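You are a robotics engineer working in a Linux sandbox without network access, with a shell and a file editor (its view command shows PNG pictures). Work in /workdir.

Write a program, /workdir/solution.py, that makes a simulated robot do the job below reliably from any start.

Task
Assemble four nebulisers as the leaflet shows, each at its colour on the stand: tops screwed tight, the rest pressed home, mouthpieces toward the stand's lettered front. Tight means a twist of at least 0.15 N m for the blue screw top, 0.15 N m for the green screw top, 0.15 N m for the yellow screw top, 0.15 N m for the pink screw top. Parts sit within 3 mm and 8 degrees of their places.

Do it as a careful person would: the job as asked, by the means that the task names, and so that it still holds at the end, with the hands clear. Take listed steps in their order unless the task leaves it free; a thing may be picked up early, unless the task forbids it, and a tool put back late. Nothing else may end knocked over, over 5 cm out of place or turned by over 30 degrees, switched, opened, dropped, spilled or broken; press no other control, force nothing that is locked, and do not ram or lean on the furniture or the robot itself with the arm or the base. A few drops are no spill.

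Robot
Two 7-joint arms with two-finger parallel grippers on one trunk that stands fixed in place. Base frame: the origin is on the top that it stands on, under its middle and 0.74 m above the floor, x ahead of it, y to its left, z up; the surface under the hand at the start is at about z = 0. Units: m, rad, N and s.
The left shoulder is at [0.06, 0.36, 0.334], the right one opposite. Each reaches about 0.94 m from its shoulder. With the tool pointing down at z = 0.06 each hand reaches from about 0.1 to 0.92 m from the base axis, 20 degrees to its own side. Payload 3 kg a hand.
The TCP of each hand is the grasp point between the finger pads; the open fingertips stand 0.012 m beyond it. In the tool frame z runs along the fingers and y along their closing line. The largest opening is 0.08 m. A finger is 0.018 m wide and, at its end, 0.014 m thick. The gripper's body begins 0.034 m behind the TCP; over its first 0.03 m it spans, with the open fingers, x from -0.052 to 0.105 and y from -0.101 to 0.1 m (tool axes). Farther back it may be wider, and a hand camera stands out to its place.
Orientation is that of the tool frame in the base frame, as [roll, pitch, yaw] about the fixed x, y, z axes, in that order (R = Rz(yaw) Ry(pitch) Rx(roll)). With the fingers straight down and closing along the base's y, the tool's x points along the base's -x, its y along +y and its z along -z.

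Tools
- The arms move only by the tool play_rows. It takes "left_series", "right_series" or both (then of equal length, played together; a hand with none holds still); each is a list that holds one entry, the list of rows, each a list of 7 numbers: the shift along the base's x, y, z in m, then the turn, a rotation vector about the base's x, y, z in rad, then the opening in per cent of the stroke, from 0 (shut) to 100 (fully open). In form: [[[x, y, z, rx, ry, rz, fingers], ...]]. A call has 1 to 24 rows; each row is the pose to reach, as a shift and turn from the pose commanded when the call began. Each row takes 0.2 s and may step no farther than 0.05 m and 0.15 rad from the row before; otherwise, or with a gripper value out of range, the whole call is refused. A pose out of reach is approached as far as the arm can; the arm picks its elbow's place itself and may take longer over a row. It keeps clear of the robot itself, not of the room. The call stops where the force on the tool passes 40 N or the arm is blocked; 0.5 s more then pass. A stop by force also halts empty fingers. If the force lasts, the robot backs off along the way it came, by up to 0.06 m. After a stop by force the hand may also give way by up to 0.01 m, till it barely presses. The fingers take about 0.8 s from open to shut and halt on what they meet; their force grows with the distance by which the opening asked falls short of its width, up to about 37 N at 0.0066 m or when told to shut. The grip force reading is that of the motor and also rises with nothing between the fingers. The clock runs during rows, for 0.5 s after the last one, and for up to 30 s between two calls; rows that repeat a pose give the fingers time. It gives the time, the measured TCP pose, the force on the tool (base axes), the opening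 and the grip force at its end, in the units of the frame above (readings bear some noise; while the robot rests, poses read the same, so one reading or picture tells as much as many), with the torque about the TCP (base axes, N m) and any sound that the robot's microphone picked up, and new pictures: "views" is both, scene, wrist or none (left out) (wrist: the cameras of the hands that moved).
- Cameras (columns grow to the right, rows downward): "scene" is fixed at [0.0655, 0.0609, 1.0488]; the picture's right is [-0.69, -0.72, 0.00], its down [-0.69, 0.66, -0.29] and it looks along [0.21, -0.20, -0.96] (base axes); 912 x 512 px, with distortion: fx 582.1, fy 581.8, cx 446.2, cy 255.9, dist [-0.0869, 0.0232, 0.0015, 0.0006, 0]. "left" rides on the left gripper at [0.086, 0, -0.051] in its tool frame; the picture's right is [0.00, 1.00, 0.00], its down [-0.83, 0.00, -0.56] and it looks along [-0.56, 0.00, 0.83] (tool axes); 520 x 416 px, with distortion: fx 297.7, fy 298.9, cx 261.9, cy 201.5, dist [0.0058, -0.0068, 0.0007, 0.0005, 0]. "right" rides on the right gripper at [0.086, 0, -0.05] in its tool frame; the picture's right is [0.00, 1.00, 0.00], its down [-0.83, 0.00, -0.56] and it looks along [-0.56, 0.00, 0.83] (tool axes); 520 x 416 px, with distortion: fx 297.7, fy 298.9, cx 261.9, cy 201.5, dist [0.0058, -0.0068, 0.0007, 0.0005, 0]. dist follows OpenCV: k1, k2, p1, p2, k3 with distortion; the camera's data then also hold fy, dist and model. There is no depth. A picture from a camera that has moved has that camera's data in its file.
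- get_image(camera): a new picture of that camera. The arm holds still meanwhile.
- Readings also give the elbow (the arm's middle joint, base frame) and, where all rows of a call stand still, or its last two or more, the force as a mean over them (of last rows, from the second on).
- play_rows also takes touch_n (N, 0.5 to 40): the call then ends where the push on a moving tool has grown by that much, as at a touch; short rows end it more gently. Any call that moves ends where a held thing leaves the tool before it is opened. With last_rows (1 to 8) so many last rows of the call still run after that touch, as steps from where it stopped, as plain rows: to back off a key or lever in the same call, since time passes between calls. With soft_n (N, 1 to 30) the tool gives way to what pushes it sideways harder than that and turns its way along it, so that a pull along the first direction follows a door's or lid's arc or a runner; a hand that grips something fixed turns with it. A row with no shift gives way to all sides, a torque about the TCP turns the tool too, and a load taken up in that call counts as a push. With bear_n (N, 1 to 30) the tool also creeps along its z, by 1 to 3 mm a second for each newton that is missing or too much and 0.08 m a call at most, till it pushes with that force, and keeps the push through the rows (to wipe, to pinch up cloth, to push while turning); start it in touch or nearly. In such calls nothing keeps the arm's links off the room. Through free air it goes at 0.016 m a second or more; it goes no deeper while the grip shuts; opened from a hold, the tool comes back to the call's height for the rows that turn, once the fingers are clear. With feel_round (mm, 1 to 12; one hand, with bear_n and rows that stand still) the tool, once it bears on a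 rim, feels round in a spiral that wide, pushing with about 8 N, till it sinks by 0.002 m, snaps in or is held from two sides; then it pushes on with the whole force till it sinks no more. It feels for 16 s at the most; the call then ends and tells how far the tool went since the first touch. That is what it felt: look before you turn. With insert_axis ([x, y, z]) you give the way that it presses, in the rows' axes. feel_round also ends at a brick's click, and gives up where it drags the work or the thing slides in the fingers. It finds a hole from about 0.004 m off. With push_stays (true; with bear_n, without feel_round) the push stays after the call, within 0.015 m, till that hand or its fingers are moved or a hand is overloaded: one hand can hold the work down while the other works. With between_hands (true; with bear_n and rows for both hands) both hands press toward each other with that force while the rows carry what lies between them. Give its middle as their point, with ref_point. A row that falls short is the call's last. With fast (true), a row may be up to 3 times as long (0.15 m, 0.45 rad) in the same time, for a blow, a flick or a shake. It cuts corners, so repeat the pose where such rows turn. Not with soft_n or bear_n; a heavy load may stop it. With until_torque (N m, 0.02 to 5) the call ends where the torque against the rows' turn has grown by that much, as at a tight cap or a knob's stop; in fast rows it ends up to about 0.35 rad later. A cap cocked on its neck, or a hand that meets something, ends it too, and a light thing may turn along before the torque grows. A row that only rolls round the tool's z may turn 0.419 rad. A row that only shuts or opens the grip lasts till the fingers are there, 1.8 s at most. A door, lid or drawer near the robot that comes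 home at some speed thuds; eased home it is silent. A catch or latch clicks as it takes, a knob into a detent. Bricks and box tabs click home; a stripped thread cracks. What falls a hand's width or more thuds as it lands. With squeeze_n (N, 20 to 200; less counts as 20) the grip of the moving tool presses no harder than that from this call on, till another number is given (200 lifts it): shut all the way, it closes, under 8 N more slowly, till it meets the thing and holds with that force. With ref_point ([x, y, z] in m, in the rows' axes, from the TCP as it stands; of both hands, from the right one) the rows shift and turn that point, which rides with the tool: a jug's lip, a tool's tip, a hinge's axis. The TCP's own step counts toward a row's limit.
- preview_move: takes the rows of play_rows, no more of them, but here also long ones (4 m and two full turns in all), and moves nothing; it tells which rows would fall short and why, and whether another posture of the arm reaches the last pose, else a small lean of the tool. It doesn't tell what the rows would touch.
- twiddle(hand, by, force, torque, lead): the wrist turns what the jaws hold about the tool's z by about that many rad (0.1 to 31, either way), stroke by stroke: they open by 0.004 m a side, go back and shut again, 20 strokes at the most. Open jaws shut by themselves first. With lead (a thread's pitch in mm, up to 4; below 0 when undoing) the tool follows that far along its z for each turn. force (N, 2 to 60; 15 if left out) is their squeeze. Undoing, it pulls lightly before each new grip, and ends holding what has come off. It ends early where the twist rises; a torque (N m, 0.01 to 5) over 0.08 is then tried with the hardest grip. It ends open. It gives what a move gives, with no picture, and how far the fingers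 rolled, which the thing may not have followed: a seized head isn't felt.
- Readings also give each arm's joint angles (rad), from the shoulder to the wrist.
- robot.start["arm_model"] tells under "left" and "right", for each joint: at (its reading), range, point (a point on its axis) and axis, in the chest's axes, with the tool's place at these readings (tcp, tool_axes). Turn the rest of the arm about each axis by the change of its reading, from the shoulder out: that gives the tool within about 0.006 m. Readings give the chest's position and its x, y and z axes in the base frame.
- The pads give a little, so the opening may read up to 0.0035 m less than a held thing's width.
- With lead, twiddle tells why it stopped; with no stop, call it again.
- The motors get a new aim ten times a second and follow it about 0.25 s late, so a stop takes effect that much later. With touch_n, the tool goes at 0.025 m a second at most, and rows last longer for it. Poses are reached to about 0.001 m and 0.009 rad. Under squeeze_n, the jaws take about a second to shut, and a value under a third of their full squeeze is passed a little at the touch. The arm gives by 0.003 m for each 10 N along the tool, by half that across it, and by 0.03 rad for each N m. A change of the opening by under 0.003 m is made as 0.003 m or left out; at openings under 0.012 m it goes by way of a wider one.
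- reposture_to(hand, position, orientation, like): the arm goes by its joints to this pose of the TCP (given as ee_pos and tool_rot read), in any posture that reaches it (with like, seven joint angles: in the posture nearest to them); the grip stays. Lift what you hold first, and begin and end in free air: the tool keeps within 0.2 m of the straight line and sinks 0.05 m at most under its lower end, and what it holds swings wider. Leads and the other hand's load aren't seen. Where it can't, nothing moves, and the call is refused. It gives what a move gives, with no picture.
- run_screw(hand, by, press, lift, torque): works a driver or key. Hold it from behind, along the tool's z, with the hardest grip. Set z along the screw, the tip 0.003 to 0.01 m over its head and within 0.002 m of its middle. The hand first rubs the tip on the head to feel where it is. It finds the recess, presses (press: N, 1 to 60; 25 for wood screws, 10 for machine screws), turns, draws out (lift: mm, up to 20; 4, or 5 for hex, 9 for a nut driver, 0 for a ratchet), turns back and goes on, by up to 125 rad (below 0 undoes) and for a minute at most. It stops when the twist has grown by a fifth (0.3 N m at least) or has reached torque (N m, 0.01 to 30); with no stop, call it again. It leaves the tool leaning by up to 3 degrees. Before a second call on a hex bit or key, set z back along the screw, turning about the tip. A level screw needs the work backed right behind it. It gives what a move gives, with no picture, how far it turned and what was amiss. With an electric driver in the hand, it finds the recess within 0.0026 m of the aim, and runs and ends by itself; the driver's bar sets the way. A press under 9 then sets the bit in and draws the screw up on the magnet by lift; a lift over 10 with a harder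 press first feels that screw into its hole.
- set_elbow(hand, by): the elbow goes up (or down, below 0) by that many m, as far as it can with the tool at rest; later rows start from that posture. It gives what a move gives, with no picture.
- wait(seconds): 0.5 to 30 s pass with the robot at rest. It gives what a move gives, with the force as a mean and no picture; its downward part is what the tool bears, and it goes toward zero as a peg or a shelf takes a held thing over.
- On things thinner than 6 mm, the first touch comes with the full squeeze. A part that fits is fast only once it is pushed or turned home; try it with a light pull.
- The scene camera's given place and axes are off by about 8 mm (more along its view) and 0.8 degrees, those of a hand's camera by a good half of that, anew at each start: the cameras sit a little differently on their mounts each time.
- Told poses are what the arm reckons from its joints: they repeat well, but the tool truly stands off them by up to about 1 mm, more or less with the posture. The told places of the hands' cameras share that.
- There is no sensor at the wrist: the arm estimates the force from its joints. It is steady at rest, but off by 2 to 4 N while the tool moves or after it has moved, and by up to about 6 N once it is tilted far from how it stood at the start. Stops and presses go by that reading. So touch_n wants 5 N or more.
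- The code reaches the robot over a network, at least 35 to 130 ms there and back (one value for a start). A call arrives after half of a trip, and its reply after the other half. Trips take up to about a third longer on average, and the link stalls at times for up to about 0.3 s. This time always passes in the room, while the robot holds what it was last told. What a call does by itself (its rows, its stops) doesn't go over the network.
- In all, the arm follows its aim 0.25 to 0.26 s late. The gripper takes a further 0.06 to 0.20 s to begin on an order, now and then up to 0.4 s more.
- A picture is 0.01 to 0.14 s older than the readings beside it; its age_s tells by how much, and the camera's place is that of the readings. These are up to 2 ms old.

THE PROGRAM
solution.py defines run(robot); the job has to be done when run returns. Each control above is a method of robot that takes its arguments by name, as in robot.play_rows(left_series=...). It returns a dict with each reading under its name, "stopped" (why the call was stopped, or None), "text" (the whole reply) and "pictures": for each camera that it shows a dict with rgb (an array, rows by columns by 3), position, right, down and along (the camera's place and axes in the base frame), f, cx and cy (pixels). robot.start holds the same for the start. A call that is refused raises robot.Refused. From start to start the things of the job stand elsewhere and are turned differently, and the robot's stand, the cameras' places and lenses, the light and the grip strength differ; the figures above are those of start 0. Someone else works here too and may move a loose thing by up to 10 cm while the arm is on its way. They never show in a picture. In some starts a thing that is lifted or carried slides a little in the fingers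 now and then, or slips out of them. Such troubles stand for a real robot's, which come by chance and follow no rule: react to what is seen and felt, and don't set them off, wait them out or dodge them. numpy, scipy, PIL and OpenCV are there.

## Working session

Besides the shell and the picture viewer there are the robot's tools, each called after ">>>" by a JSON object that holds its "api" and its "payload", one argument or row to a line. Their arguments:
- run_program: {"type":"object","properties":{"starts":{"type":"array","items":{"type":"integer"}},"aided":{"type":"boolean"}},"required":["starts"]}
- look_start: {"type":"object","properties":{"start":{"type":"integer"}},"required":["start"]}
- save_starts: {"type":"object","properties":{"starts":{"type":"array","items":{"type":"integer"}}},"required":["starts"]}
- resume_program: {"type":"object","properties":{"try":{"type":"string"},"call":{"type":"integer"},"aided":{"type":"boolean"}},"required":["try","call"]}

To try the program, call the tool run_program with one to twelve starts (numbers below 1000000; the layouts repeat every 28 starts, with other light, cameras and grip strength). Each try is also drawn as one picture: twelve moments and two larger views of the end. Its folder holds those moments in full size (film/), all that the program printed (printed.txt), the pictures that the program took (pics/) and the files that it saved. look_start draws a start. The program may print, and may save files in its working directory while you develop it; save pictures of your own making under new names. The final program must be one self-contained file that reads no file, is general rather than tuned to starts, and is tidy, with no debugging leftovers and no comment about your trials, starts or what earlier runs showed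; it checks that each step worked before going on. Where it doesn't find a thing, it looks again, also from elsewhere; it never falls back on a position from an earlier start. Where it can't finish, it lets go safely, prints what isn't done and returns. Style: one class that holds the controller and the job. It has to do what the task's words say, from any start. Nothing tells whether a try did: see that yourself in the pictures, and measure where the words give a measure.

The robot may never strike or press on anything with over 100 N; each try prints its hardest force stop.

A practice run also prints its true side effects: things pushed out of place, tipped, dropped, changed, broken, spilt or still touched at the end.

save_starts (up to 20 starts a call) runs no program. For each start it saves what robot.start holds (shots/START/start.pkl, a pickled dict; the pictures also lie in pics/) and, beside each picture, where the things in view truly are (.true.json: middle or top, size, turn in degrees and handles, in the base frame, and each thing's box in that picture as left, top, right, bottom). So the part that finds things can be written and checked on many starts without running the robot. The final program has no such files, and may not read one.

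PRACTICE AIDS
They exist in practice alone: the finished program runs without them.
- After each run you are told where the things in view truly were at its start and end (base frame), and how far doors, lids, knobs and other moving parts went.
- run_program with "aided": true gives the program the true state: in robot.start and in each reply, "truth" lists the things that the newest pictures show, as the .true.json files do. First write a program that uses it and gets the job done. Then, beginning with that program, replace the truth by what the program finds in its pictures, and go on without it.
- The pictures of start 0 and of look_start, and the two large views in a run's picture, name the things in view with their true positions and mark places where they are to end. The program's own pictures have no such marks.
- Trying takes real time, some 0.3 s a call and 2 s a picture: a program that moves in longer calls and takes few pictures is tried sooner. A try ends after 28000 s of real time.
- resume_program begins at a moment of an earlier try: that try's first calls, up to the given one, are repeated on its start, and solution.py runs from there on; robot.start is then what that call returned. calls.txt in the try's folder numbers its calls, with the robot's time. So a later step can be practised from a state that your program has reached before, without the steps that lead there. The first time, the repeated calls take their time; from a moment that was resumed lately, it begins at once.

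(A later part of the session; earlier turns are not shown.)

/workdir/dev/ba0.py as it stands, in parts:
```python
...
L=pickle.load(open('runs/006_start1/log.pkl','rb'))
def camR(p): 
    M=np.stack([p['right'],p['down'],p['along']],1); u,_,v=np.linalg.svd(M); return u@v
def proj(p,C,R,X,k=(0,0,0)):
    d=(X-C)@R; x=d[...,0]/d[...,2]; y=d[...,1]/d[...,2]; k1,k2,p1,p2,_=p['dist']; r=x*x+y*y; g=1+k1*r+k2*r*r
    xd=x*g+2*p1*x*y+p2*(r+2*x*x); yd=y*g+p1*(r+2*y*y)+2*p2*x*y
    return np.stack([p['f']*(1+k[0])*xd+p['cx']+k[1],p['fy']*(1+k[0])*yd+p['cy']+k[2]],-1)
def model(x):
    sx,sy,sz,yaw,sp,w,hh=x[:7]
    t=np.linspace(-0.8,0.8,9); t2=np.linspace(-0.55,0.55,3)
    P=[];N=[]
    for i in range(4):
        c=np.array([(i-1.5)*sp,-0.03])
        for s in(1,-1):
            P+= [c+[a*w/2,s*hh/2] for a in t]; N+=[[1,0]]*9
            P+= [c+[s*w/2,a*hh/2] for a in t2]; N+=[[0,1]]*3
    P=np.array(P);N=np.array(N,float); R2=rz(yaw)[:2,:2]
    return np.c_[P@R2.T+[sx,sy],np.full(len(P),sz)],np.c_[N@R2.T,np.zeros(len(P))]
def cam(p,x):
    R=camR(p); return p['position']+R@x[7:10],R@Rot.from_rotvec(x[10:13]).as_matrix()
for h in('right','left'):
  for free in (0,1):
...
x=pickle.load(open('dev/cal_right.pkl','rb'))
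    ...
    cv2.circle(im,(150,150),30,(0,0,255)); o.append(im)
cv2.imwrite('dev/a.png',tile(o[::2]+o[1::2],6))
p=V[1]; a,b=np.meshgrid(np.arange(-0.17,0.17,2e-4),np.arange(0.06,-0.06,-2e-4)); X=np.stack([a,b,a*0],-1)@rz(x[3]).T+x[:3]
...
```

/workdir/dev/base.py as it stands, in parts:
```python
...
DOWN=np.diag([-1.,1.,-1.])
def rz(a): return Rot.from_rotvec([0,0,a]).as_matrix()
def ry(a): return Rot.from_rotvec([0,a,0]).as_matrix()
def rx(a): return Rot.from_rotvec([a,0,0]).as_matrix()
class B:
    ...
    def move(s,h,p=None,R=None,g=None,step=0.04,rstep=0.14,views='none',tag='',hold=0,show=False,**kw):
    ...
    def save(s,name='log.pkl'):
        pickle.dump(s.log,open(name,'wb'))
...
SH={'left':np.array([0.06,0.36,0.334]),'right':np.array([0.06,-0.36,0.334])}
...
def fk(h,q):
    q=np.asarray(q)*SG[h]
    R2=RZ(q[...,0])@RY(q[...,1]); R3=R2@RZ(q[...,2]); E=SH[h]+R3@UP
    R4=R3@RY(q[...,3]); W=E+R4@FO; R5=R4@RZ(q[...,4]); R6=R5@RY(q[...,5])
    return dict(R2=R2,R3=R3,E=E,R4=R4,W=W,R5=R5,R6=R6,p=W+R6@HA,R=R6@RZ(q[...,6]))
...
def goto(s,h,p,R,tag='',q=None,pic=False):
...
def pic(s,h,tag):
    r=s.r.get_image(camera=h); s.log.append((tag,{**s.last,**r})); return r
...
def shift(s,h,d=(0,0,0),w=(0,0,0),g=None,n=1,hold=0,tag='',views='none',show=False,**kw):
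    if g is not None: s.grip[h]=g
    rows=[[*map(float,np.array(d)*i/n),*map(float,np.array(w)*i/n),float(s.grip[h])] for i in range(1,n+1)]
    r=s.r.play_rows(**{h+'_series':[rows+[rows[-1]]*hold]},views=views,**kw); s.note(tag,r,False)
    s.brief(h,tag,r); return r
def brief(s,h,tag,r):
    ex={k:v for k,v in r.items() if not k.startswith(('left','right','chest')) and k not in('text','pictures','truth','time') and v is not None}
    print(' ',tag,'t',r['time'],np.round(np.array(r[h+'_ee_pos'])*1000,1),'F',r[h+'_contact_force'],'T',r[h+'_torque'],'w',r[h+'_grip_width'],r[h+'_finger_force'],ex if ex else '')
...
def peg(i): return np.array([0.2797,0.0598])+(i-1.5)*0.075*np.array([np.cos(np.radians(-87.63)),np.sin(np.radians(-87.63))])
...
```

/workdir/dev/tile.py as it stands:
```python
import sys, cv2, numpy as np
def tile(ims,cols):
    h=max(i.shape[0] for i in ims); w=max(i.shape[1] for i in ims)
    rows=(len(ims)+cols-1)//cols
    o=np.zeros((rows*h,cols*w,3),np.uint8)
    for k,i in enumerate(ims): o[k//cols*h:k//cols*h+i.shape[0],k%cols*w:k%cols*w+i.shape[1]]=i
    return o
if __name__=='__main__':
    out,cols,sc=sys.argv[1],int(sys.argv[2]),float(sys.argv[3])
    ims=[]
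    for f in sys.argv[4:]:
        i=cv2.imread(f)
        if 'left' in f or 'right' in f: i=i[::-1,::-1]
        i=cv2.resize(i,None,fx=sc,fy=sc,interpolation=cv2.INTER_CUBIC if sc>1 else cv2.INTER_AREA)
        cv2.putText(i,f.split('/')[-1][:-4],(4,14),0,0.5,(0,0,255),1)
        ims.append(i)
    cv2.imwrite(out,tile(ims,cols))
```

```bash
cd /workdir; R=$(ls -d runs/* | tail -1); echo $R; grep -v -E 'TRUE (nebuliser stand|jet)' $R/printed.txt | cut -c1-250 | head -60; tail -1 $R/calls.txt
```

```text
runs/008_start1
   t 120.0 [277.7  97.5  90.7] F [-6.7, 0.9, 9.7] T [0.02, -0.28, -0.03] w 0.0209 41.1 
  turn t 121.5 [277.3  97.6  90. ] F [-4.4, 3.4, 5.1] T [-0.07, -0.21, -0.1] w 0.0209 40.9 
    TRUE green nebuliser cup [0.277, 0.098, 0.043] -90.0 0 [0.022, 0.063]
    TRUE green screw top [0.277, 0.098, 0.075] -147.0 0 [0.055, 0.096]
  turn t 123.2 [277.3  97.8  89.4] F [-5.9, -0.1, 7.2] T [0.15, -0.11, -0.01] w 0.0209 41.3 
    TRUE green nebuliser cup [0.277, 0.098, 0.043] -90.0 0 [0.022, 0.063]
    TRUE green screw top [0.277, 0.098, 0.075] 156.0 0 [0.055, 0.095]
  turn t 124.8 [277.3  97.5  88.7] F [-4.7, 1.6, 5.0] T [-0.08, -0.06, -0.08] w 0.0209 40.9 
    TRUE green nebuliser cup [0.277, 0.098, 0.043] -90.0 0 [0.022, 0.063]
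    TRUE green screw top [0.277, 0.098, 0.074] 98.0 0 [0.054, 0.094]
   t 126.2 [277.5  97.5  88.7] F [-0.5, 0.0, -0.5] T [-0.04, -0.13, 0.0] w 0.0359 0.1 
   t 128.7 [278.3  96.7  86.7] F [-1.2, -1.1, -1.2] T [0.33, -0.31, -0.09] w 0.0359 0.1 
  regrip t 129.8 [277.5  97.2  86.9] F [-2.5, 0.4, -0.6] T [0.16, -0.13, 0.04] w 0.0217 40.4 
  turn t 131.4 [277.1  97.5  86. ] F [-4.1, -1.7, 6.4] T [0.01, 0.01, -0.09] w 0.0217 40.8 
    TRUE green nebuliser cup [0.277, 0.098, 0.043] -90.0 0 [0.022, 0.063]
    TRUE green screw top [0.278, 0.098, 0.074] 41.0 0 [0.053, 0.094]
  turn t 133.4 [277.1  97.6  85.5] F [-5.5, -0.6, 6.2] T [0.11, -0.19, -0.06] w 0.0217 41.1 
    TRUE green nebuliser cup [0.277, 0.098, 0.043] -90.0 0 [0.022, 0.063]
    TRUE green screw top [0.278, 0.098, 0.073] -17.0 0 [0.053, 0.093]
  turn t 135.2 [277.5  98.2  84.9] F [-3.9, 0.0, 3.9] T [-0.01, -0.1, 0.06] w 0.0217 41.4 
    TRUE green nebuliser cup [0.277, 0.098, 0.043] -91.0 0 [0.022, 0.063]
    TRUE green screw top [0.278, 0.098, 0.072] -74.0 0 [0.052, 0.092]
   t 136.7 [277.6  98.2  84.9] F [-2.3, -0.7, 0.2] T [0.07, -0.26, 0.02] w 0.0355 0.1 
   t 139.1 [278.5  96.6  82.8] F [-0.9, -0.7, 0.3] T [0.28, -0.07, -0.13] w 0.0355 0.1 
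  regrip t 140.1 [278.   97.   84.7] F [-4.2, -2.7, 6.6] T [0.22, -0.15, -0.22] w 0.022 40.8 
  turn t 141.1 [277.8  96.9  84.7] F [-1.5, -0.7, -0.6] T [0.25, -0.15, 0.05] w 0.022 41.1 {'stopped': 'stopped in row 3 (right hand): the torque grew by the amount asked; the commanded pose is now the measured one', 'stopped in row 3 (right hand)': 
    TRUE green nebuliser cup [0.278, 0.098, 0.043] -92.0 0 [0.022, 0.063]
    TRUE green screw top [0.278, 0.098, 0.072] -84.0 0 [0.052, 0.092]
148 141.2 s get_image
```

```bash
cd /workdir; cat > dev/e6.py <<'E'
def run(robot):
    b=B(robot); h='right'; b.grip[h]=0
    P=peg(1)
    for k in range(14):
        r=b.shift(h,w=(0,0,-0.02 if k<10 else -0.1),n=1,tag='turn',hold=1)
        t={x['name']:x for x in b.pic(h,'')['truth']}
        print('      hand %.1f'%np.degrees(r['right_tool_rot'][2]),[(t[n]['yaw'],t[n]['centre'][2]) for n in('green nebuliser cup','green screw top','nebuliser stand') if n in t])
E
cat dev/base.py dev/e6.py > solution.py
```

```text
(no output)
```

>>> {"api": "resume_program", "payload": {
  "try": "008_start1",
  "call": 147,
  "aided": true
}}

```text
start 1: the program ran to its end; ended at 155 s after 28 calls; force stops 0; side effects: neb top green is still touched; picture: runs/009_start1/film.png
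truly, at the start (base frame, m): nebuliser stand middle [0.277, 0.06, 0.017], turned -88.0 degrees; jet cone middle [0.193, -0.297, 0.019], turned -142.0 degrees; jet cone middle [0.28, 0.455, 0.023], turned -90.0 degrees; jet cone middle [0.355, -0.355, 0.023], turned -90.0 degrees; jet cone middle [0.355, 0.335, 0.023], turned -90.0 degrees; blue nebuliser cup middle [0.355, 0.395, 0.025], turned -90.0 degrees; blue screw top middle [0.43, 0.395, 0.024], turned -90.0 degrees; blue valve chamber middle [0.43, -0.175, 0.024], turned -90.0 degrees; blue mouthpiece middle [0.273, 0.335, 0.03], turned -90.0 degrees; green nebuliser cup middle [0.355, -0.235, 0.025], turned -90.0 degrees; green screw top middle [0.43, -0.295, 0.024], turned -90.0 degrees; green valve chamber middle [0.355, 0.275, 0.024], turned -90.0 degrees; green mouthpiece middle [0.268, -0.174, 0.017], turned 43.0 degrees; yellow nebuliser cup middle [0.43, 0.335, 0.025], turned -90.0 degrees; yellow screw top middle [0.28, 0.395, 0.024], turned -90.0 degrees; yellow valve chamber middle [0.355, -0.175, 0.024], turned -90.0 degrees
truly, at the end (base frame, m): nebuliser stand middle [0.277, 0.06, 0.017], turned -88.0 degrees; jet cone middle [0.193, -0.297, 0.019], turned -142.0 degrees; jet cone middle [0.28, 0.455, 0.023], turned -90.0 degrees; jet cone middle [0.355, 0.335, 0.023], turned -90.0 degrees; blue nebuliser cup middle [0.355, 0.395, 0.025], turned -90.0 degrees; blue screw top middle [0.43, 0.395, 0.024], turned -90.0 degrees; blue valve chamber middle [0.43, -0.175, 0.024], turned -90.0 degrees; blue mouthpiece middle [0.273, 0.335, 0.03], turned -90.0 degrees; green nebuliser cup middle [0.278, 0.098, 0.043], turned -118.0 degrees; green screw top middle [0.278, 0.098, 0.072], turned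 -117.0 degrees; green valve chamber middle [0.355, 0.275, 0.024], turned -90.0 degrees; yellow nebuliser cup middle [0.43, 0.335, 0.025], turned -90.0 degrees; yellow screw top middle [0.28, 0.395, 0.024], turned -90.0 degrees; yellow infant mask middle [0.43, -0.355, 0.027], turned -90.0 degrees; pink valve chamber middle [0.28, 0.275, 0.024], turned -90.0 degrees; pink infant mask middle [0.43, 0.455, 0.027], turned -90.0 degrees
  turn t 142.1 [277.7  96.8  84.6] F [-0.7, -0.3, 0.7] T [0.05, -0.07, 0.12] w 0.022 41.2 
      hand -100.0 [(-93.0, 0.043), (-85.0, 0.072), (-88.0, 0.017)]
  turn t 143.1 [277.7  96.8  84.6] F [-0.4, -1.4, 1.5] T [0.24, -0.08, 0.05] w 0.022 41.0 
      hand -101.2 [(-94.0, 0.043), (-86.0, 0.072), (-88.0, 0.017)]
  turn t 144.1 [277.7  96.8  84.6] F [-0.3, -0.8, 1.4] T [0.23, -0.19, 0.04] w 0.022 41.0 
      hand -102.3 [(-95.0, 0.043), (-87.0, 0.072), (-88.0, 0.017)]
  turn t 145.1 [277.7  96.8  84.6] F [-0.2, -1.1, 0.3] T [0.25, -0.11, 0.02] w 0.022 41.0 
      hand -103.5 [(-96.0, 0.043), (-88.0, 0.072), (-88.0, 0.017)]
  turn t 146.1 [277.6  96.8  84.6] F [-0.5, 0.1, -0.2] T [0.08, -0.08, -0.03] w 0.022 41.4 
      hand -104.6 [(-97.0, 0.043), (-89.0, 0.072), (-88.0, 0.017)]
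  turn t 147.1 [277.6  96.8  84.6] F [0.0, 0.1, 0.2] T [0.14, -0.07, -0.03] w 0.022 40.7 
      hand -105.8 [(-99.0, 0.043), (-90.0, 0.072), (-88.0, 0.017)]
  turn t 148.2 [277.6  96.9  84.6] F [-0.4, 1.0, -0.5] T [0.09, -0.14, -0.04] w 0.022 40.7 
      hand -107.0 [(-100.0, 0.043), (-91.0, 0.072), (-88.0, 0.017)]
  turn t 149.2 [277.6  96.9  84.6] F [-1.5, 0.2, -0.6] T [0.14, -0.28, -0.02] w 0.022 40.8 
      hand -108.1 [(-101.0, 0.043), (-92.0, 0.072), (-88.0, 0.017)]
  turn t 150.2 [277.6  96.9  84.6] F [-0.7, 0.3, -0.7] T [0.05, -0.25, -0.02] w 0.022 41.1 
      hand -109.3 [(-102.0, 0.043), (-94.0, 0.072), (-88.0, 0.017)]
  turn t 151.2 [277.6  96.9  84.6] F [-0.8, -0.2, 0.3] T [0.16, -0.29, -0.11] w 0.022 41.2 
      hand -110.6 [(-103.0, 0.043), (-95.0, 0.072), (-88.0, 0.017)]
  turn t 152.3 [277.5  96.9  84.6] F [-1.1, 0.3, -0.5] T [0.09, -0.24, -0.03] w 0.022 41.1 
      hand -116.4 [(-107.0, 0.043), (-101.0, 0.072), (-88.0, 0.017)]
  turn t 153.3 [277.5  97.   84.5] F [-0.7, 2.0, 0.0] T [-0.1, -0.09, -0.14] w 0.022 41.1 
      hand -121.9 [(-110.0, 0.043), (-106.0, 0.072), (-88.0, 0.017)]
  turn t 154.3 [277.4  97.   84.5] F [-0.9, -0.4, 0.2] T [0.18, -0.08, -0.11] w 0.022 41.2 
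      hand -127.6 [(-113.0, 0.043), (-112.0, 0.072), (-88.0, 0.017)]
  turn t 155.3 [277.4  97.   84.5] F [-4.2, -1.2, -0.3] T [0.23, -0.25, 0.02] w 0.022 41.0 
      hand -133.4 [(-118.0, 0.043), (-117.0, 0.072), (-88.0, 0.017)]
```

```bash
cd /workdir; R=$(ls -d runs/* | tail -1); echo $R; cut -c1-200 $R/printed.txt | head -60; tail -1 $R/calls.txt
```

```text
runs/009_start1
  turn t 142.1 [277.7  96.8  84.6] F [-0.7, -0.3, 0.7] T [0.05, -0.07, 0.12] w 0.022 41.2 
      hand -100.0 [(-93.0, 0.043), (-85.0, 0.072), (-88.0, 0.017)]
  turn t 143.1 [277.7  96.8  84.6] F [-0.4, -1.4, 1.5] T [0.24, -0.08, 0.05] w 0.022 41.0 
      hand -101.2 [(-94.0, 0.043), (-86.0, 0.072), (-88.0, 0.017)]
  turn t 144.1 [277.7  96.8  84.6] F [-0.3, -0.8, 1.4] T [0.23, -0.19, 0.04] w 0.022 41.0 
      hand -102.3 [(-95.0, 0.043), (-87.0, 0.072), (-88.0, 0.017)]
  turn t 145.1 [277.7  96.8  84.6] F [-0.2, -1.1, 0.3] T [0.25, -0.11, 0.02] w 0.022 41.0 
      hand -103.5 [(-96.0, 0.043), (-88.0, 0.072), (-88.0, 0.017)]
  turn t 146.1 [277.6  96.8  84.6] F [-0.5, 0.1, -0.2] T [0.08, -0.08, -0.03] w 0.022 41.4 
      hand -104.6 [(-97.0, 0.043), (-89.0, 0.072), (-88.0, 0.017)]
  turn t 147.1 [277.6  96.8  84.6] F [0.0, 0.1, 0.2] T [0.14, -0.07, -0.03] w 0.022 40.7 
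      hand -105.8 [(-99.0, 0.043), (-90.0, 0.072), (-88.0, 0.017)]
  turn t 148.2 [277.6  96.9  84.6] F [-0.4, 1.0, -0.5] T [0.09, -0.14, -0.04] w 0.022 40.7 
      hand -107.0 [(-100.0, 0.043), (-91.0, 0.072), (-88.0, 0.017)]
  turn t 149.2 [277.6  96.9  84.6] F [-1.5, 0.2, -0.6] T [0.14, -0.28, -0.02] w 0.022 40.8 
      hand -108.1 [(-101.0, 0.043), (-92.0, 0.072), (-88.0, 0.017)]
  turn t 150.2 [277.6  96.9  84.6] F [-0.7, 0.3, -0.7] T [0.05, -0.25, -0.02] w 0.022 41.1 
      hand -109.3 [(-102.0, 0.043), (-94.0, 0.072), (-88.0, 0.017)]
  turn t 151.2 [277.6  96.9  84.6] F [-0.8, -0.2, 0.3] T [0.16, -0.29, -0.11] w 0.022 41.2 
      hand -110.6 [(-103.0, 0.043), (-95.0, 0.072), (-88.0, 0.017)]
  turn t 152.3 [277.5  96.9  84.6] F [-1.1, 0.3, -0.5] T [0.09, -0.24, -0.03] w 0.022 41.1 
      hand -116.4 [(-107.0, 0.043), (-101.0, 0.072), (-88.0, 0.017)]
  turn t 153.3 [277.5  97.   84.5] F [-0.7, 2.0, 0.0] T [-0.1, -0.09, -0.14] w 0.022 41.1 
      hand -121.9 [(-110.0, 0.043), (-106.0, 0.072), (-88.0, 0.017)]
  turn t 154.3 [277.4  97.   84.5] F [-0.9, -0.4, 0.2] T [0.18, -0.08, -0.11] w 0.022 41.2 
      hand -127.6 [(-113.0, 0.043), (-112.0, 0.072), (-88.0, 0.017)]
  turn t 155.3 [277.4  97.   84.5] F [-4.2, -1.2, -0.3] T [0.23, -0.25, 0.02] w 0.022 41.0 
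      hand -133.4 [(-118.0, 0.043), (-117.0, 0.072), (-88.0, 0.017)]
175 155.4 s get_image
```

```bash
cd /workdir; cat > dev/e6.py <<'E'
def run(robot):
    b=B(robot); h='right'; b.grip[h]=0
    P=peg(1)
    b.shift(h,hold=8,bear_n=28)
    for k in range(10):
        r=b.shift(h,w=(0,0,-0.25),n=3,tag='turn',hold=0,bear_n=28 if k<7 else 5,push_stays=True)
        t={x['name']:x for x in b.pic(h,'')['truth']}
        print('      hand %.1f'%np.degrees(r['right_tool_rot'][2]),[(t[n]['yaw'],t[n]['centre'][2]) for n in('green nebuliser cup','green screw top','nebuliser stand') if n in t])
E
cat dev/base.py dev/e6.py > solution.py
```

```text
(no output)
```

>>> {"api": "resume_program", "payload": {
  "try": "008_start1",
  "call": 147,
  "aided": true
}}

```text
start 1: the program ran to its end; ended at 156 s after 21 calls; force stops 0; side effects: neb top green is still touched; picture: runs/010_start1/film.png
truly, at the start (base frame, m): nebuliser stand middle [0.277, 0.06, 0.017], turned -88.0 degrees; jet cone middle [0.193, -0.297, 0.019], turned -142.0 degrees; jet cone middle [0.28, 0.455, 0.023], turned -90.0 degrees; jet cone middle [0.355, -0.355, 0.023], turned -90.0 degrees; jet cone middle [0.355, 0.335, 0.023], turned -90.0 degrees; blue nebuliser cup middle [0.355, 0.395, 0.025], turned -90.0 degrees; blue screw top middle [0.43, 0.395, 0.024], turned -90.0 degrees; blue valve chamber middle [0.43, -0.175, 0.024], turned -90.0 degrees; blue mouthpiece middle [0.273, 0.335, 0.03], turned -90.0 degrees; green nebuliser cup middle [0.355, -0.235, 0.025], turned -90.0 degrees; green screw top middle [0.43, -0.295, 0.024], turned -90.0 degrees; green valve chamber middle [0.355, 0.275, 0.024], turned -90.0 degrees; green mouthpiece middle [0.268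, -0.174, 0.017], turned 43.0 degrees; yellow nebuliser cup middle [0.43, 0.335, 0.025], turned -90.0 degrees; yellow screw top middle [0.28, 0.395, 0.024], turned -90.0 degrees; yellow valve chamber middle [0.355, -0.175, 0.024], turned -90.0 degrees
truly, at the end (base frame, m): nebuliser stand middle [0.271, 0.065, 0.017], turned -89.0 degrees; jet cone middle [0.28, 0.455, 0.023], turned -90.0 degrees; jet cone middle [0.355, 0.335, 0.023], turned -90.0 degrees; blue nebuliser cup middle [0.355, 0.395, 0.025], turned -90.0 degrees; blue screw top middle [0.43, 0.395, 0.024], turned -90.0 degrees; blue valve chamber middle [0.43, -0.175, 0.024], turned -90.0 degrees; blue mouthpiece middle [0.273, 0.335, 0.03], turned -90.0 degrees; green nebuliser cup middle [0.273, 0.103, 0.043], turned -147.0 degrees; green screw top middle [0.273, 0.103, 0.072], turned -147.0 degrees; green valve chamber middle [0.355, 0.275, 0.024], turned -90.0 degrees; green mouthpiece middle [0.268, -0.174, 0.017], turned 43.0 degrees; yellow nebuliser cup middle [0.43, 0.335, 0.025], turned -90.0 degrees; yellow screw top middle [0.28, 0.395, 0.024], turned -90.0 degrees; yellow valve chamber middle [0.355, -0.175, 0.024], turned -90.0 degrees; yellow infant mask middle [0.43, -0.355, 0.027], turned -90.0 degrees; pink valve chamber middle [0.28, 0.275, 0.024], turned -90.0 degrees
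   t 143.4 [277.8  97.   84.4] F [-6.7, -11.2, 26.9] T [0.04, -0.09, 0.09] w 0.022 41.4 
  turn t 144.6 [277.6  97.4  84.1] F [-5.3, -11.6, 26.7] T [0.1, -0.13, 0.15] w 0.022 41.0 
      hand -112.8 [(-96.0, 0.043), (-95.0, 0.072), (-88.0, 0.017)]
  turn t 145.8 [278.6  98.8  84.1] F [-2.6, -5.9, 27.5] T [0.0, -0.13, -0.08] w 0.0217 40.8 
      hand -127.1 [(-101.0, 0.043), (-101.0, 0.072), (-88.0, 0.017)]
  turn t 147.1 [279.9  99.5  84.1] F [0.6, -3.3, 26.7] T [0.04, -0.18, 0.01] w 0.0209 40.9 
      hand -141.7 [(-107.0, 0.043), (-106.0, 0.072), (-88.0, 0.017)]
  turn t 148.3 [280.6  99.2  84.1] F [3.4, -4.8, 26.9] T [0.13, -0.16, 0.21] w 0.0213 41.0 
      hand -155.6 [(-117.0, 0.043), (-117.0, 0.072), (-88.0, 0.017)]
  turn t 149.5 [281.7  98.2  84.1] F [4.9, -8.0, 28.5] T [0.08, -0.06, 0.14] w 0.0217 41.2 
      hand -169.9 [(-126.0, 0.043), (-126.0, 0.072), (-88.0, 0.017)]
  turn t 150.8 [283.1  97.1  84.1] F [5.6, -10.9, 29.8] T [0.03, -0.02, 0.2] w 0.0217 40.9 
      hand 175.2 [(-133.0, 0.043), (-132.0, 0.072), (-88.0, 0.017)]
  turn t 152.0 [284.7  95.   84.2] F [10.2, -14.2, 29.6] T [-0.03, -0.07, 0.15] w 0.0209 41.0 
      hand 160.7 [(-136.0, 0.043), (-136.0, 0.072), (-88.0, 0.017)]
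  turn t 153.2 [281.9  93.8  84.7] F [8.4, -12.2, 5.6] T [0.45, 0.13, 0.21] w 0.0205 41.0 
      hand 146.8 [(-141.0, 0.043), (-141.0, 0.072), (-89.0, 0.018)]
  turn t 154.4 [280.4  92.7  84.5] F [4.9, -12.8, 4.8] T [0.05, 0.03, 0.05] w 0.0199 40.7 
      hand 132.2 [(-146.0, 0.043), (-145.0, 0.072), (-89.0, 0.017)]
  turn t 155.6 [278.6  92.3  84.3] F [-0.2, -17.5, 7.1] T [0.33, -0.25, 0.17] w 0.0186 40.8 
      hand 118.2 [(-147.0, 0.043), (-147.0, 0.072), (-89.0, 0.017)]
```

```bash
cd /workdir; cat > dev/e7.py <<'E'
def campose(target,dist,az,el,roll=0):
    R=rz(az)@ry(-(el-0.597))@rx(roll)@DOWN
    along=R@np.array([-0.562,0,0.827]); c=np.array(target)-along*dist
    return c-R@np.array([0.086,0,-0.05]),R
def run(robot):
    b=B(robot)
    b.goto('right',[0.36,-0.1,0.2],DOWN); b.shift('right',g=50)
    p,R=campose([0.34,-0.1,0.26],0.27,-1.57,1.57); b.goto('left',p,R,tag='v',pic=True)
    b.goto('right',[0.36,-0.1,0.2],rz(1.57)@DOWN); b.pic('left','v')
    b.goto('right',[0.36,-0.1,0.2],rz(3.1)@DOWN); b.pic('left','v')
    b.goto('right',[0.36,-0.12,0.22],rx(1.3)@rz(1.57)@DOWN); b.pic('left','v')
    b.goto('right',[0.36,-0.1,0.2],DOWN)
    p,R=campose([0.25,-0.2,0.33],0.6,-1.7,1.57); b.goto('left',p,R,tag='v',pic=True)
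    p,R=campose([0.03,0.0,0.07],0.25,-1.8,1.2); b.goto('left',p,R,tag='v',pic=True)
    b.save()
E
cat dev/base.py dev/e7.py > solution.py
```

```text
(no output)
```

>>> {"api": "run_program", "payload": {
  "starts": [1]
}}

```text
start 1: the program ran to its end; ended at 22 s after 13 calls; force stops 0; side effects: none; picture: runs/011_start1/film.png
truly, at the start (base frame, m): nebuliser stand middle [0.277, 0.06, 0.017], turned -88.0 degrees; jet cone middle [0.193, -0.297, 0.019], turned -142.0 degrees; jet cone middle [0.28, 0.455, 0.023], turned -90.0 degrees; jet cone middle [0.355, -0.355, 0.023], turned -90.0 degrees; jet cone middle [0.355, 0.335, 0.023], turned -90.0 degrees; blue nebuliser cup middle [0.355, 0.395, 0.025], turned -90.0 degrees; blue screw top middle [0.43, 0.395, 0.024], turned -90.0 degrees; blue valve chamber middle [0.43, -0.175, 0.024], turned -90.0 degrees; blue mouthpiece middle [0.273, 0.335, 0.03], turned -90.0 degrees; green nebuliser cup middle [0.355, -0.235, 0.025], turned -90.0 degrees; green screw top middle [0.43, -0.295, 0.024], turned -90.0 degrees; green valve chamber middle [0.355, 0.275, 0.024], turned -90.0 degrees; green mouthpiece middle [0.268, -0.174, 0.017], turned 43.0 degrees; yellow nebuliser cup middle [0.43, 0.335, 0.025], turned -90.0 degrees; yellow screw top middle [0.28, 0.395, 0.024], turned -90.0 degrees; yellow valve chamber middle [0.355, -0.175, 0.024], turned -90.0 degrees
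truly, at the end (base frame, m): nebuliser stand middle [0.277, 0.06, 0.017], turned -88.0 degrees; jet cone middle [0.193, -0.297, 0.019], turned -142.0 degrees; jet cone middle [0.28, 0.455, 0.023], turned -90.0 degrees; jet cone middle [0.355, -0.355, 0.023], turned -90.0 degrees; jet cone middle [0.355, 0.335, 0.023], turned -90.0 degrees; blue nebuliser cup middle [0.355, 0.395, 0.025], turned -90.0 degrees; blue screw top middle [0.43, 0.395, 0.024], turned -90.0 degrees; blue valve chamber middle [0.43, -0.175, 0.024], turned -90.0 degrees; blue mouthpiece middle [0.273, 0.335, 0.03], turned -90.0 degrees; green nebuliser cup middle [0.355, -0.235, 0.025], turned -90.0 degrees; green screw top middle [0.43, -0.295, 0.024], turned -90.0 degrees; green valve chamber middle [0.355, 0.275, 0.024], turned -90.0 degrees; green mouthpiece middle [0.268, -0.174, 0.017], turned 43.0 degrees; yellow nebuliser cup middle [0.43, 0.335, 0.025], turned -90.0 degrees; yellow screw top middle [0.28, 0.395, 0.024], turned -90.0 degrees; yellow valve chamber middle [0.355, -0.175, 0.024], turned -90.0 degrees
 right dt 2.0 err [ 0.  -0.3  0.1] [ 0.0004 -0.003  -0.0016] q [ 0.46 -0.24  0.26  2.71  0.1   0.66  0.64] dq [ 0.01 -0.   -0.01  0.   -0.01 -0.    0.01]
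   t 3.2 [ 360.1 -100.1  200.2] F [0.1, 0.1, 0.7] T [0.21, 0.04, 0.07] w 0.0401 0.0 
v left dt 3.2 err [ 0.   0.2 -0.2] [ 0.003  -0.0009  0.0007] q [ 0.33 -0.59  0.22  2.86  1.46  0.91 -2.06] dq [ 0.02  0.   -0.02  0.   -0.01 -0.01  0.  ]
 right dt 2.9 err [ 0.4 -0.2 -0.2] [0.002  0.0036 0.0026] q [ 0.49 -0.23  0.24  2.71  0.09  0.66 -0.92] dq [ 0.04  0.   -0.05 -0.   -0.01 -0.    0.  ]
 right dt 2.9 err [0.3 0.1 0. ] [-0.0006  0.      0.0016] q [ 0.52 -0.23  0.21  2.71  0.08  0.66 -2.44] dq [ 0.03  0.   -0.04 -0.   -0.01  0.    0.01]
 right dt 2.9 err [ 0.1 -0.8  0. ] [0.     0.0002 0.0005] q [ 0.45 -0.18 -0.21  2.87  1.64  1.19 -2.67] dq [-0.01  0.    0.01 -0.   -0.    0.    0.  ]
 right dt 5.2 err [ 0.  -0.2  0.1] [ 0.0004 -0.003   0.0016] q [ 0.28 -0.25  0.45  2.71  0.18  0.67  0.58] dq [-0.01 -0.    0.01  0.    0.   -0.   -0.  ]
v left dt 1.9 err [-0.4  0.8 -0.4] [-0.004   0.0002  0.0039] q [-0.39 -0.76 -0.03  2.76  0.78  1.72 -2.23] dq [ 0.01 -0.   -0.01  0.   -0.   -0.01  0.01]
v no ik
```

```bash
cd /workdir; cat > dev/hand.py <<'E'
exec(open('dev/base.py').read())
import cv2,sys
sys.path.insert(0,'dev')
from tile import tile
src=open('dev/ba0.py').read(); exec(src[src.index('def camR'):src.index('def model')]); exec(src[src.index('def cam(p'):src.index("for h in('right'")])
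L=pickle.load(open('runs/011_start1/log.pkl','rb')); x=pickle.load(open('dev/cal_left.pkl','rb'))
o=[]
V=[r for t,r in L if t=='v' and 'left' in r.get('pictures',{})]
for k,r in enumerate(V):
    p=r['pictures']['left']; C,R=cam(p,x)
    T=Rot.from_euler('xyz',r['right_tool_rot']).as_matrix(); P=np.array(r['right_ee_pos'])
    sc=2.2
    im=cv2.resize(p['rgb'][:,:,::-1],None,fx=sc,fy=sc,interpolation=cv2.INTER_CUBIC)
    im=(255*(im/255.)**0.7).astype(np.uint8)
    def pr(X): return ((proj(p,C,R,np.array(X),x[14:17])+0.5)*sc-0.5).round().astype(int)
    def box(lo,hi,col):
        c=np.array([[ (lo,hi)[i>>a&1][a] for a in range(3)] for i in range(8)]); uv=pr(c@T.T+P)
        for i in range(8):
            for a in range(3):
                if not i>>a&1: cv2.line(im,tuple(map(int,uv[i])),tuple(map(int,uv[i|1<<a])),col,1)
    box((-0.032,-0.101,-0.1),(0.032,0.101,-0.034),(0,0,255))
    box((0.07,-0.015,-0.075),(0.105,0.015,-0.034),(0,255,0))
    box((-0.044,-0.044,-0.16),(0.044,0.044,-0.1),(255,0,0))
    f=fk('right',r['right_joint angles'])
    for a in (f['E'],f['W'],SH['right'],f['W']+f['R6']@[-0.088,0,0],f['W']+f['R5']@[0,0.05,0],f['E']+f['R4']@[0,0.05,0]):
        if (a-C)@R[:,2]>0: cv2.circle(im,tuple(map(int,pr(a))),4,(0,255,255),-1)
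    o.append(im[::-1,::-1][:,150:1000])
cv2.imwrite('dev/a.png',tile([o[i] for i in (0,1,3,4)],2))
E
python3 dev/hand.py
```

```text
(no output)
```

View /workdir/dev/a.png

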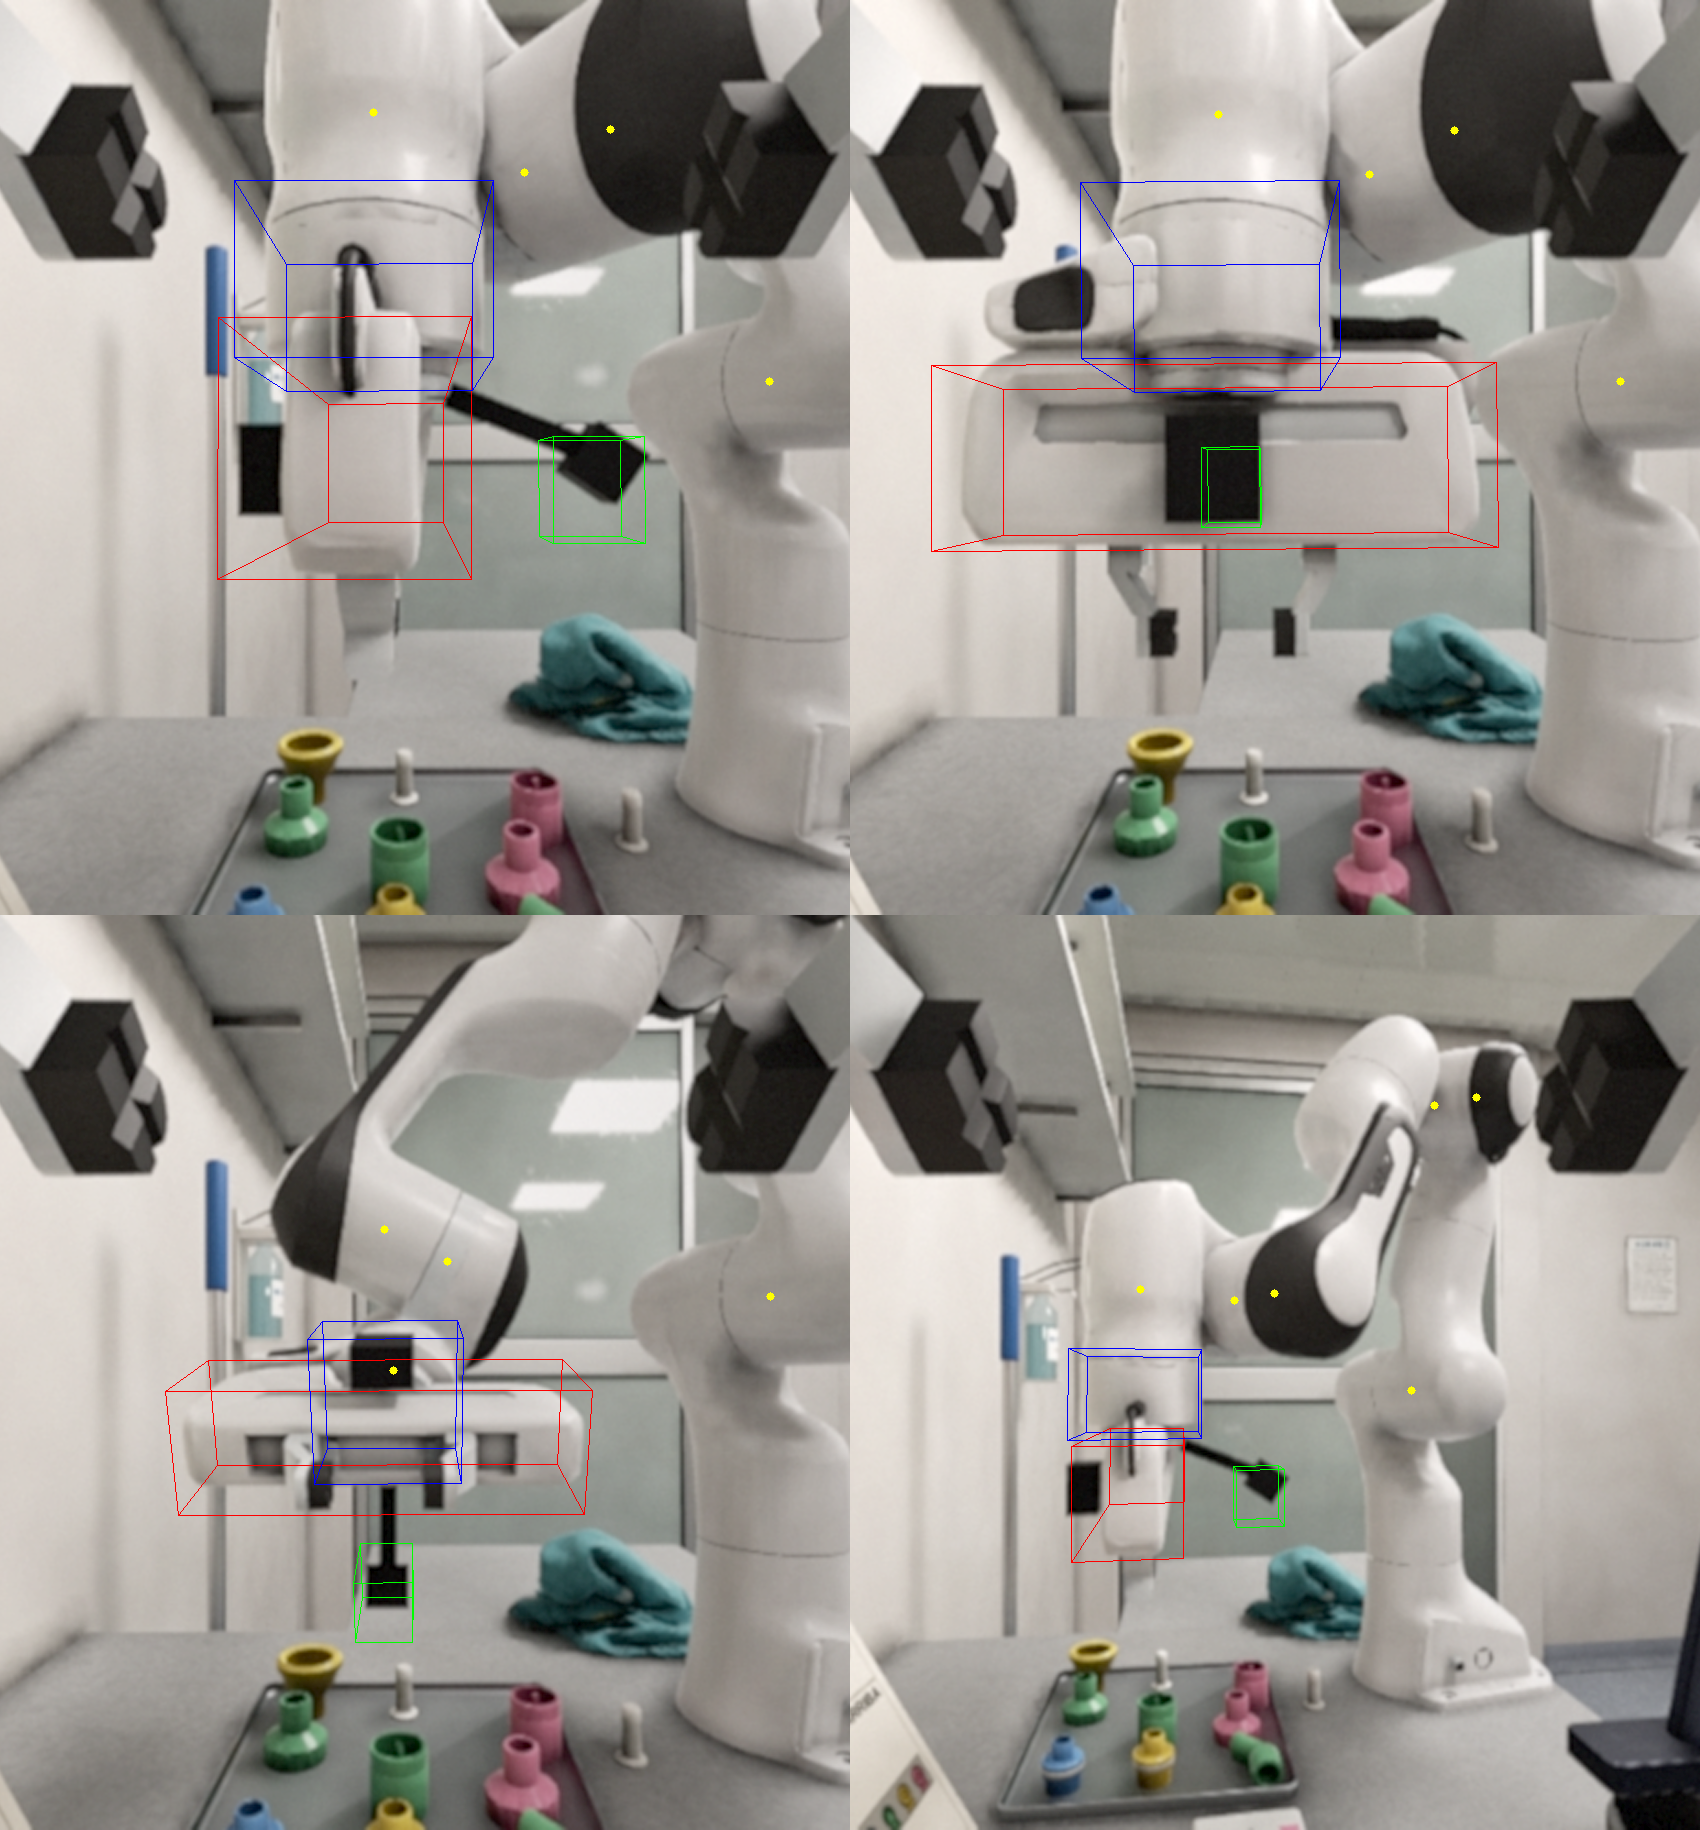

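```bash
cd /workdir; cat > dev/e8.py <<'E'
def tilt(az,th): return rz(az)@ry(-th)@rz(np.pi)@DOWN
def run(robot):
    b=B(robot); h='right'; b.grip[h]=0
    P=np.array([0.2777,0.0975])
    b.shift(h,g=50); b.shift(h,(0,0,0.1),n=3)
    az=np.radians(2.4)
    RA=tilt(az,np.radians(62)); RB=tilt(az+np.pi+0.25,np.radians(48))
    pa=np.r_[P,0.037]-RA[:,2]*0.0025; pb=np.r_[P,0.086]-RB[:,2]*0.0025
    b.goto('right',pb-RB[:,2]*0.1+[0,0,0.03],RB,tag='B pre')
    b.goto('left',[0.25,0.12,0.2],tilt(az,0.5),tag='A way')
    b.goto('left',pa-RA[:,2]*0.06+[0,0,0.03],RA,tag='A pre')
    b.move('left',pa-RA[:,2]*0.05,RA,g=64,views='wrist')
    b.move('left',pa,RA,step=0.015,tag='A in'); b.move('left',pa,RA,tag='A in',views='both')
    b.shift('left',g=0,tag='A grip')
    b.move('right',pb-RB[:,2]*0.05,RB,views='wrist')
    b.move('right',pb,RB,step=0.015,tag='B in'); b.move('right',pb,RB,tag='B in',views='both')
    b.shift('right',g=0,tag='B grip',views='both')
    for k in range(20):
        r=b.shift(h,w=(0,0,-0.025),n=1,tag='turn',hold=0)
        t={x['name']:x for x in b.pic(h,'')['truth']}
        print('      A',r['left_contact_force'],r['left_torque'],[(t[n]['yaw'],t[n]['centre'][2]) for n in('green nebuliser cup','green screw top','nebuliser stand') if n in t])
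    b.save()
E
cat dev/base.py dev/e8.py > solution.py
```

```text
(no output)
```

>>> {"api": "resume_program", "payload": {
  "try": "008_start1",
  "call": 147,
  "aided": true
}}

```text
start 1: the program ran to its end; ended at 172 s after 53 calls; force stops 0; side effects: neb top green is still touched; picture: runs/012_start1/film.png
truly, at the start (base frame, m): nebuliser stand middle [0.277, 0.06, 0.017], turned -88.0 degrees; jet cone middle [0.193, -0.297, 0.019], turned -142.0 degrees; jet cone middle [0.28, 0.455, 0.023], turned -90.0 degrees; jet cone middle [0.355, -0.355, 0.023], turned -90.0 degrees; jet cone middle [0.355, 0.335, 0.023], turned -90.0 degrees; blue nebuliser cup middle [0.355, 0.395, 0.025], turned -90.0 degrees; blue screw top middle [0.43, 0.395, 0.024], turned -90.0 degrees; blue valve chamber middle [0.43, -0.175, 0.024], turned -90.0 degrees; blue mouthpiece middle [0.273, 0.335, 0.03], turned -90.0 degrees; green nebuliser cup middle [0.355, -0.235, 0.025], turned -90.0 degrees; green screw top middle [0.43, -0.295, 0.024], turned -90.0 degrees; green valve chamber middle [0.355, 0.275, 0.024], turned -90.0 degrees; green mouthpiece middle [0.268, -0.174, 0.017], turned 43.0 degrees; yellow nebuliser cup middle [0.43, 0.335, 0.025], turned -90.0 degrees; yellow screw top middle [0.28, 0.395, 0.024], turned -90.0 degrees; yellow valve chamber middle [0.355, -0.175, 0.024], turned -90.0 degrees
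truly, at the end (base frame, m): nebuliser stand middle [0.277, 0.06, 0.017], turned -88.0 degrees; jet cone middle [0.193, -0.297, 0.019], turned -142.0 degrees; jet cone middle [0.278, 0.097, 0.059], turned -120.0 degrees; jet cone middle [0.355, 0.335, 0.023], turned -90.0 degrees; blue nebuliser cup middle [0.355, 0.395, 0.025], turned -90.0 degrees; blue screw top middle [0.43, 0.395, 0.024], turned -90.0 degrees; blue valve chamber middle [0.43, -0.175, 0.024], turned -90.0 degrees; blue mouthpiece middle [0.273, 0.335, 0.03], turned -90.0 degrees; green nebuliser cup middle [0.278, 0.098, 0.043], turned -120.0 degrees; green screw top middle [0.278, 0.098, 0.072], turned -112.0 degrees; green valve chamber middle [0.355, 0.275, 0.024], turned -90.0 degrees; green mouthpiece middle [0.268, -0.174, 0.017], turned 43.0 degrees; yellow nebuliser cup middle [0.43, 0.335, 0.025], turned -90.0 degrees; yellow screw top middle [0.28, 0.395, 0.024], turned -90.0 degrees; yellow valve chamber middle [0.355, -0.175, 0.024], turned -90.0 degrees; pink nebuliser cup middle [0.26, -0.3, 0.025], turned 169.0 degrees
[0.34, 0.31, 0.03] [(-102.0, 0.043), (-94.0, 0.072), (-88.0, 0.017)]
  turn t 161.4 [280.2  97.6  88.3] F [-0.1, -0.8, -1.6] T [0.37, -0.05, -0.32] w 0.0207 40.5 
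      A [1.2, -2.1, 1.0] [0.34, 0.29, 0.04] [(-103.0, 0.043), (-95.0, 0.072), (-88.0, 0.017)]
  turn t 162.2 [280.2  97.5  88.3] F [1.4, 0.3, -1.3] T [0.21, 0.03, -0.28] w 0.0207 41.2 
      A [1.2, -2.1, 1.0] [0.35, 0.3, 0.04] [(-105.0, 0.043), (-97.0, 0.072), (-88.0, 0.017)]
  turn t 163.1 [280.1  97.5  88.3] F [0.5, 0.5, -1.3] T [0.35, -0.21, -0.33] w 0.0207 40.6 
      A [1.2, -2.1, 1.0] [0.37, 0.3, 0.04] [(-106.0, 0.043), (-98.0, 0.072), (-88.0, 0.017)]
  turn t 163.9 [280.2  97.4  88.3] F [0.3, 0.7, -2.6] T [0.32, 0.0, -0.26] w 0.0207 40.9 
      A [1.2, -2.1, 1.0] [0.36, 0.31, 0.05] [(-108.0, 0.043), (-99.0, 0.072), (-88.0, 0.017)]
  turn t 164.7 [280.2  97.3  88.3] F [-0.2, 0.4, -2.0] T [0.27, -0.24, -0.33] w 0.0207 41.0 
      A [1.2, -2.1, 1.0] [0.35, 0.31, 0.04] [(-109.0, 0.043), (-101.0, 0.072), (-88.0, 0.017)]
  turn t 165.6 [280.2  97.3  88.3] F [-0.6, 0.4, -1.4] T [0.27, -0.31, -0.21] w 0.0207 40.7 
      A [1.3, -2.1, 1.1] [0.35, 0.31, 0.06] [(-111.0, 0.043), (-102.0, 0.072), (-88.0, 0.017)]
  turn t 166.4 [280.2  97.2  88.3] F [0.4, 1.0, -2.2] T [0.23, -0.16, -0.08] w 0.0207 40.6 
      A [1.3, -2.1, 1.1] [0.35, 0.33, 0.04] [(-112.0, 0.043), (-104.0, 0.072), (-88.0, 0.017)]
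  turn t 167.3 [280.1  97.2  88.3] F [-0.4, 0.6, -1.6] T [0.19, -0.21, -0.13] w 0.0207 41.1 
      A [1.2, -2.1, 1.1] [0.34, 0.32, 0.04] [(-113.0, 0.043), (-105.0, 0.072), (-88.0, 0.017)]
  turn t 168.2 [280.2  97.3  88.3] F [0.0, -3.5, -0.7] T [0.13, -0.2, -0.17] w 0.0207 41.2 
      A [1.3, -2.2, 1.1] [0.36, 0.31, 0.06] [(-115.0, 0.043), (-106.0, 0.072), (-88.0, 0.017)]
  turn t 169.0 [280.1  97.1  88.3] F [-0.3, -1.6, -1.9] T [0.24, -0.18, -0.35] w 0.0207 41.2 
      A [1.2, -2.1, 1.1] [0.34, 0.32, 0.04] [(-116.0, 0.043), (-108.0, 0.072), (-88.0, 0.017)]
  turn t 169.8 [280.1  97.2  88.3] F [-0.8, -1.9, -0.4] T [0.16, -0.04, -0.14] w 0.0207 40.6 
      A [1.2, -2.1, 1.0] [0.36, 0.31, 0.04] [(-118.0, 0.043), (-110.0, 0.072), (-88.0, 0.017)]
  turn t 170.7 [280.1  97.2  88.3] F [-0.9, -3.5, -1.4] T [0.1, 0.04, -0.16] w 0.0207 41.1 
      A [1.3, -2.1, 1.1] [0.36, 0.31, 0.04] [(-119.0, 0.043), (-111.0, 0.072), (-88.0, 0.017)]
  turn t 171.5 [280.1  97.   88.2] F [-1.5, -4.5, -1.0] T [0.09, 0.06, -0.25] w 0.0207 41.2 
      A [1.2, -2.1, 1.0] [0.33, 0.3, 0.05] [(-120.0, 0.043), (-112.0, 0.072), (-88.0, 0.017)]
```

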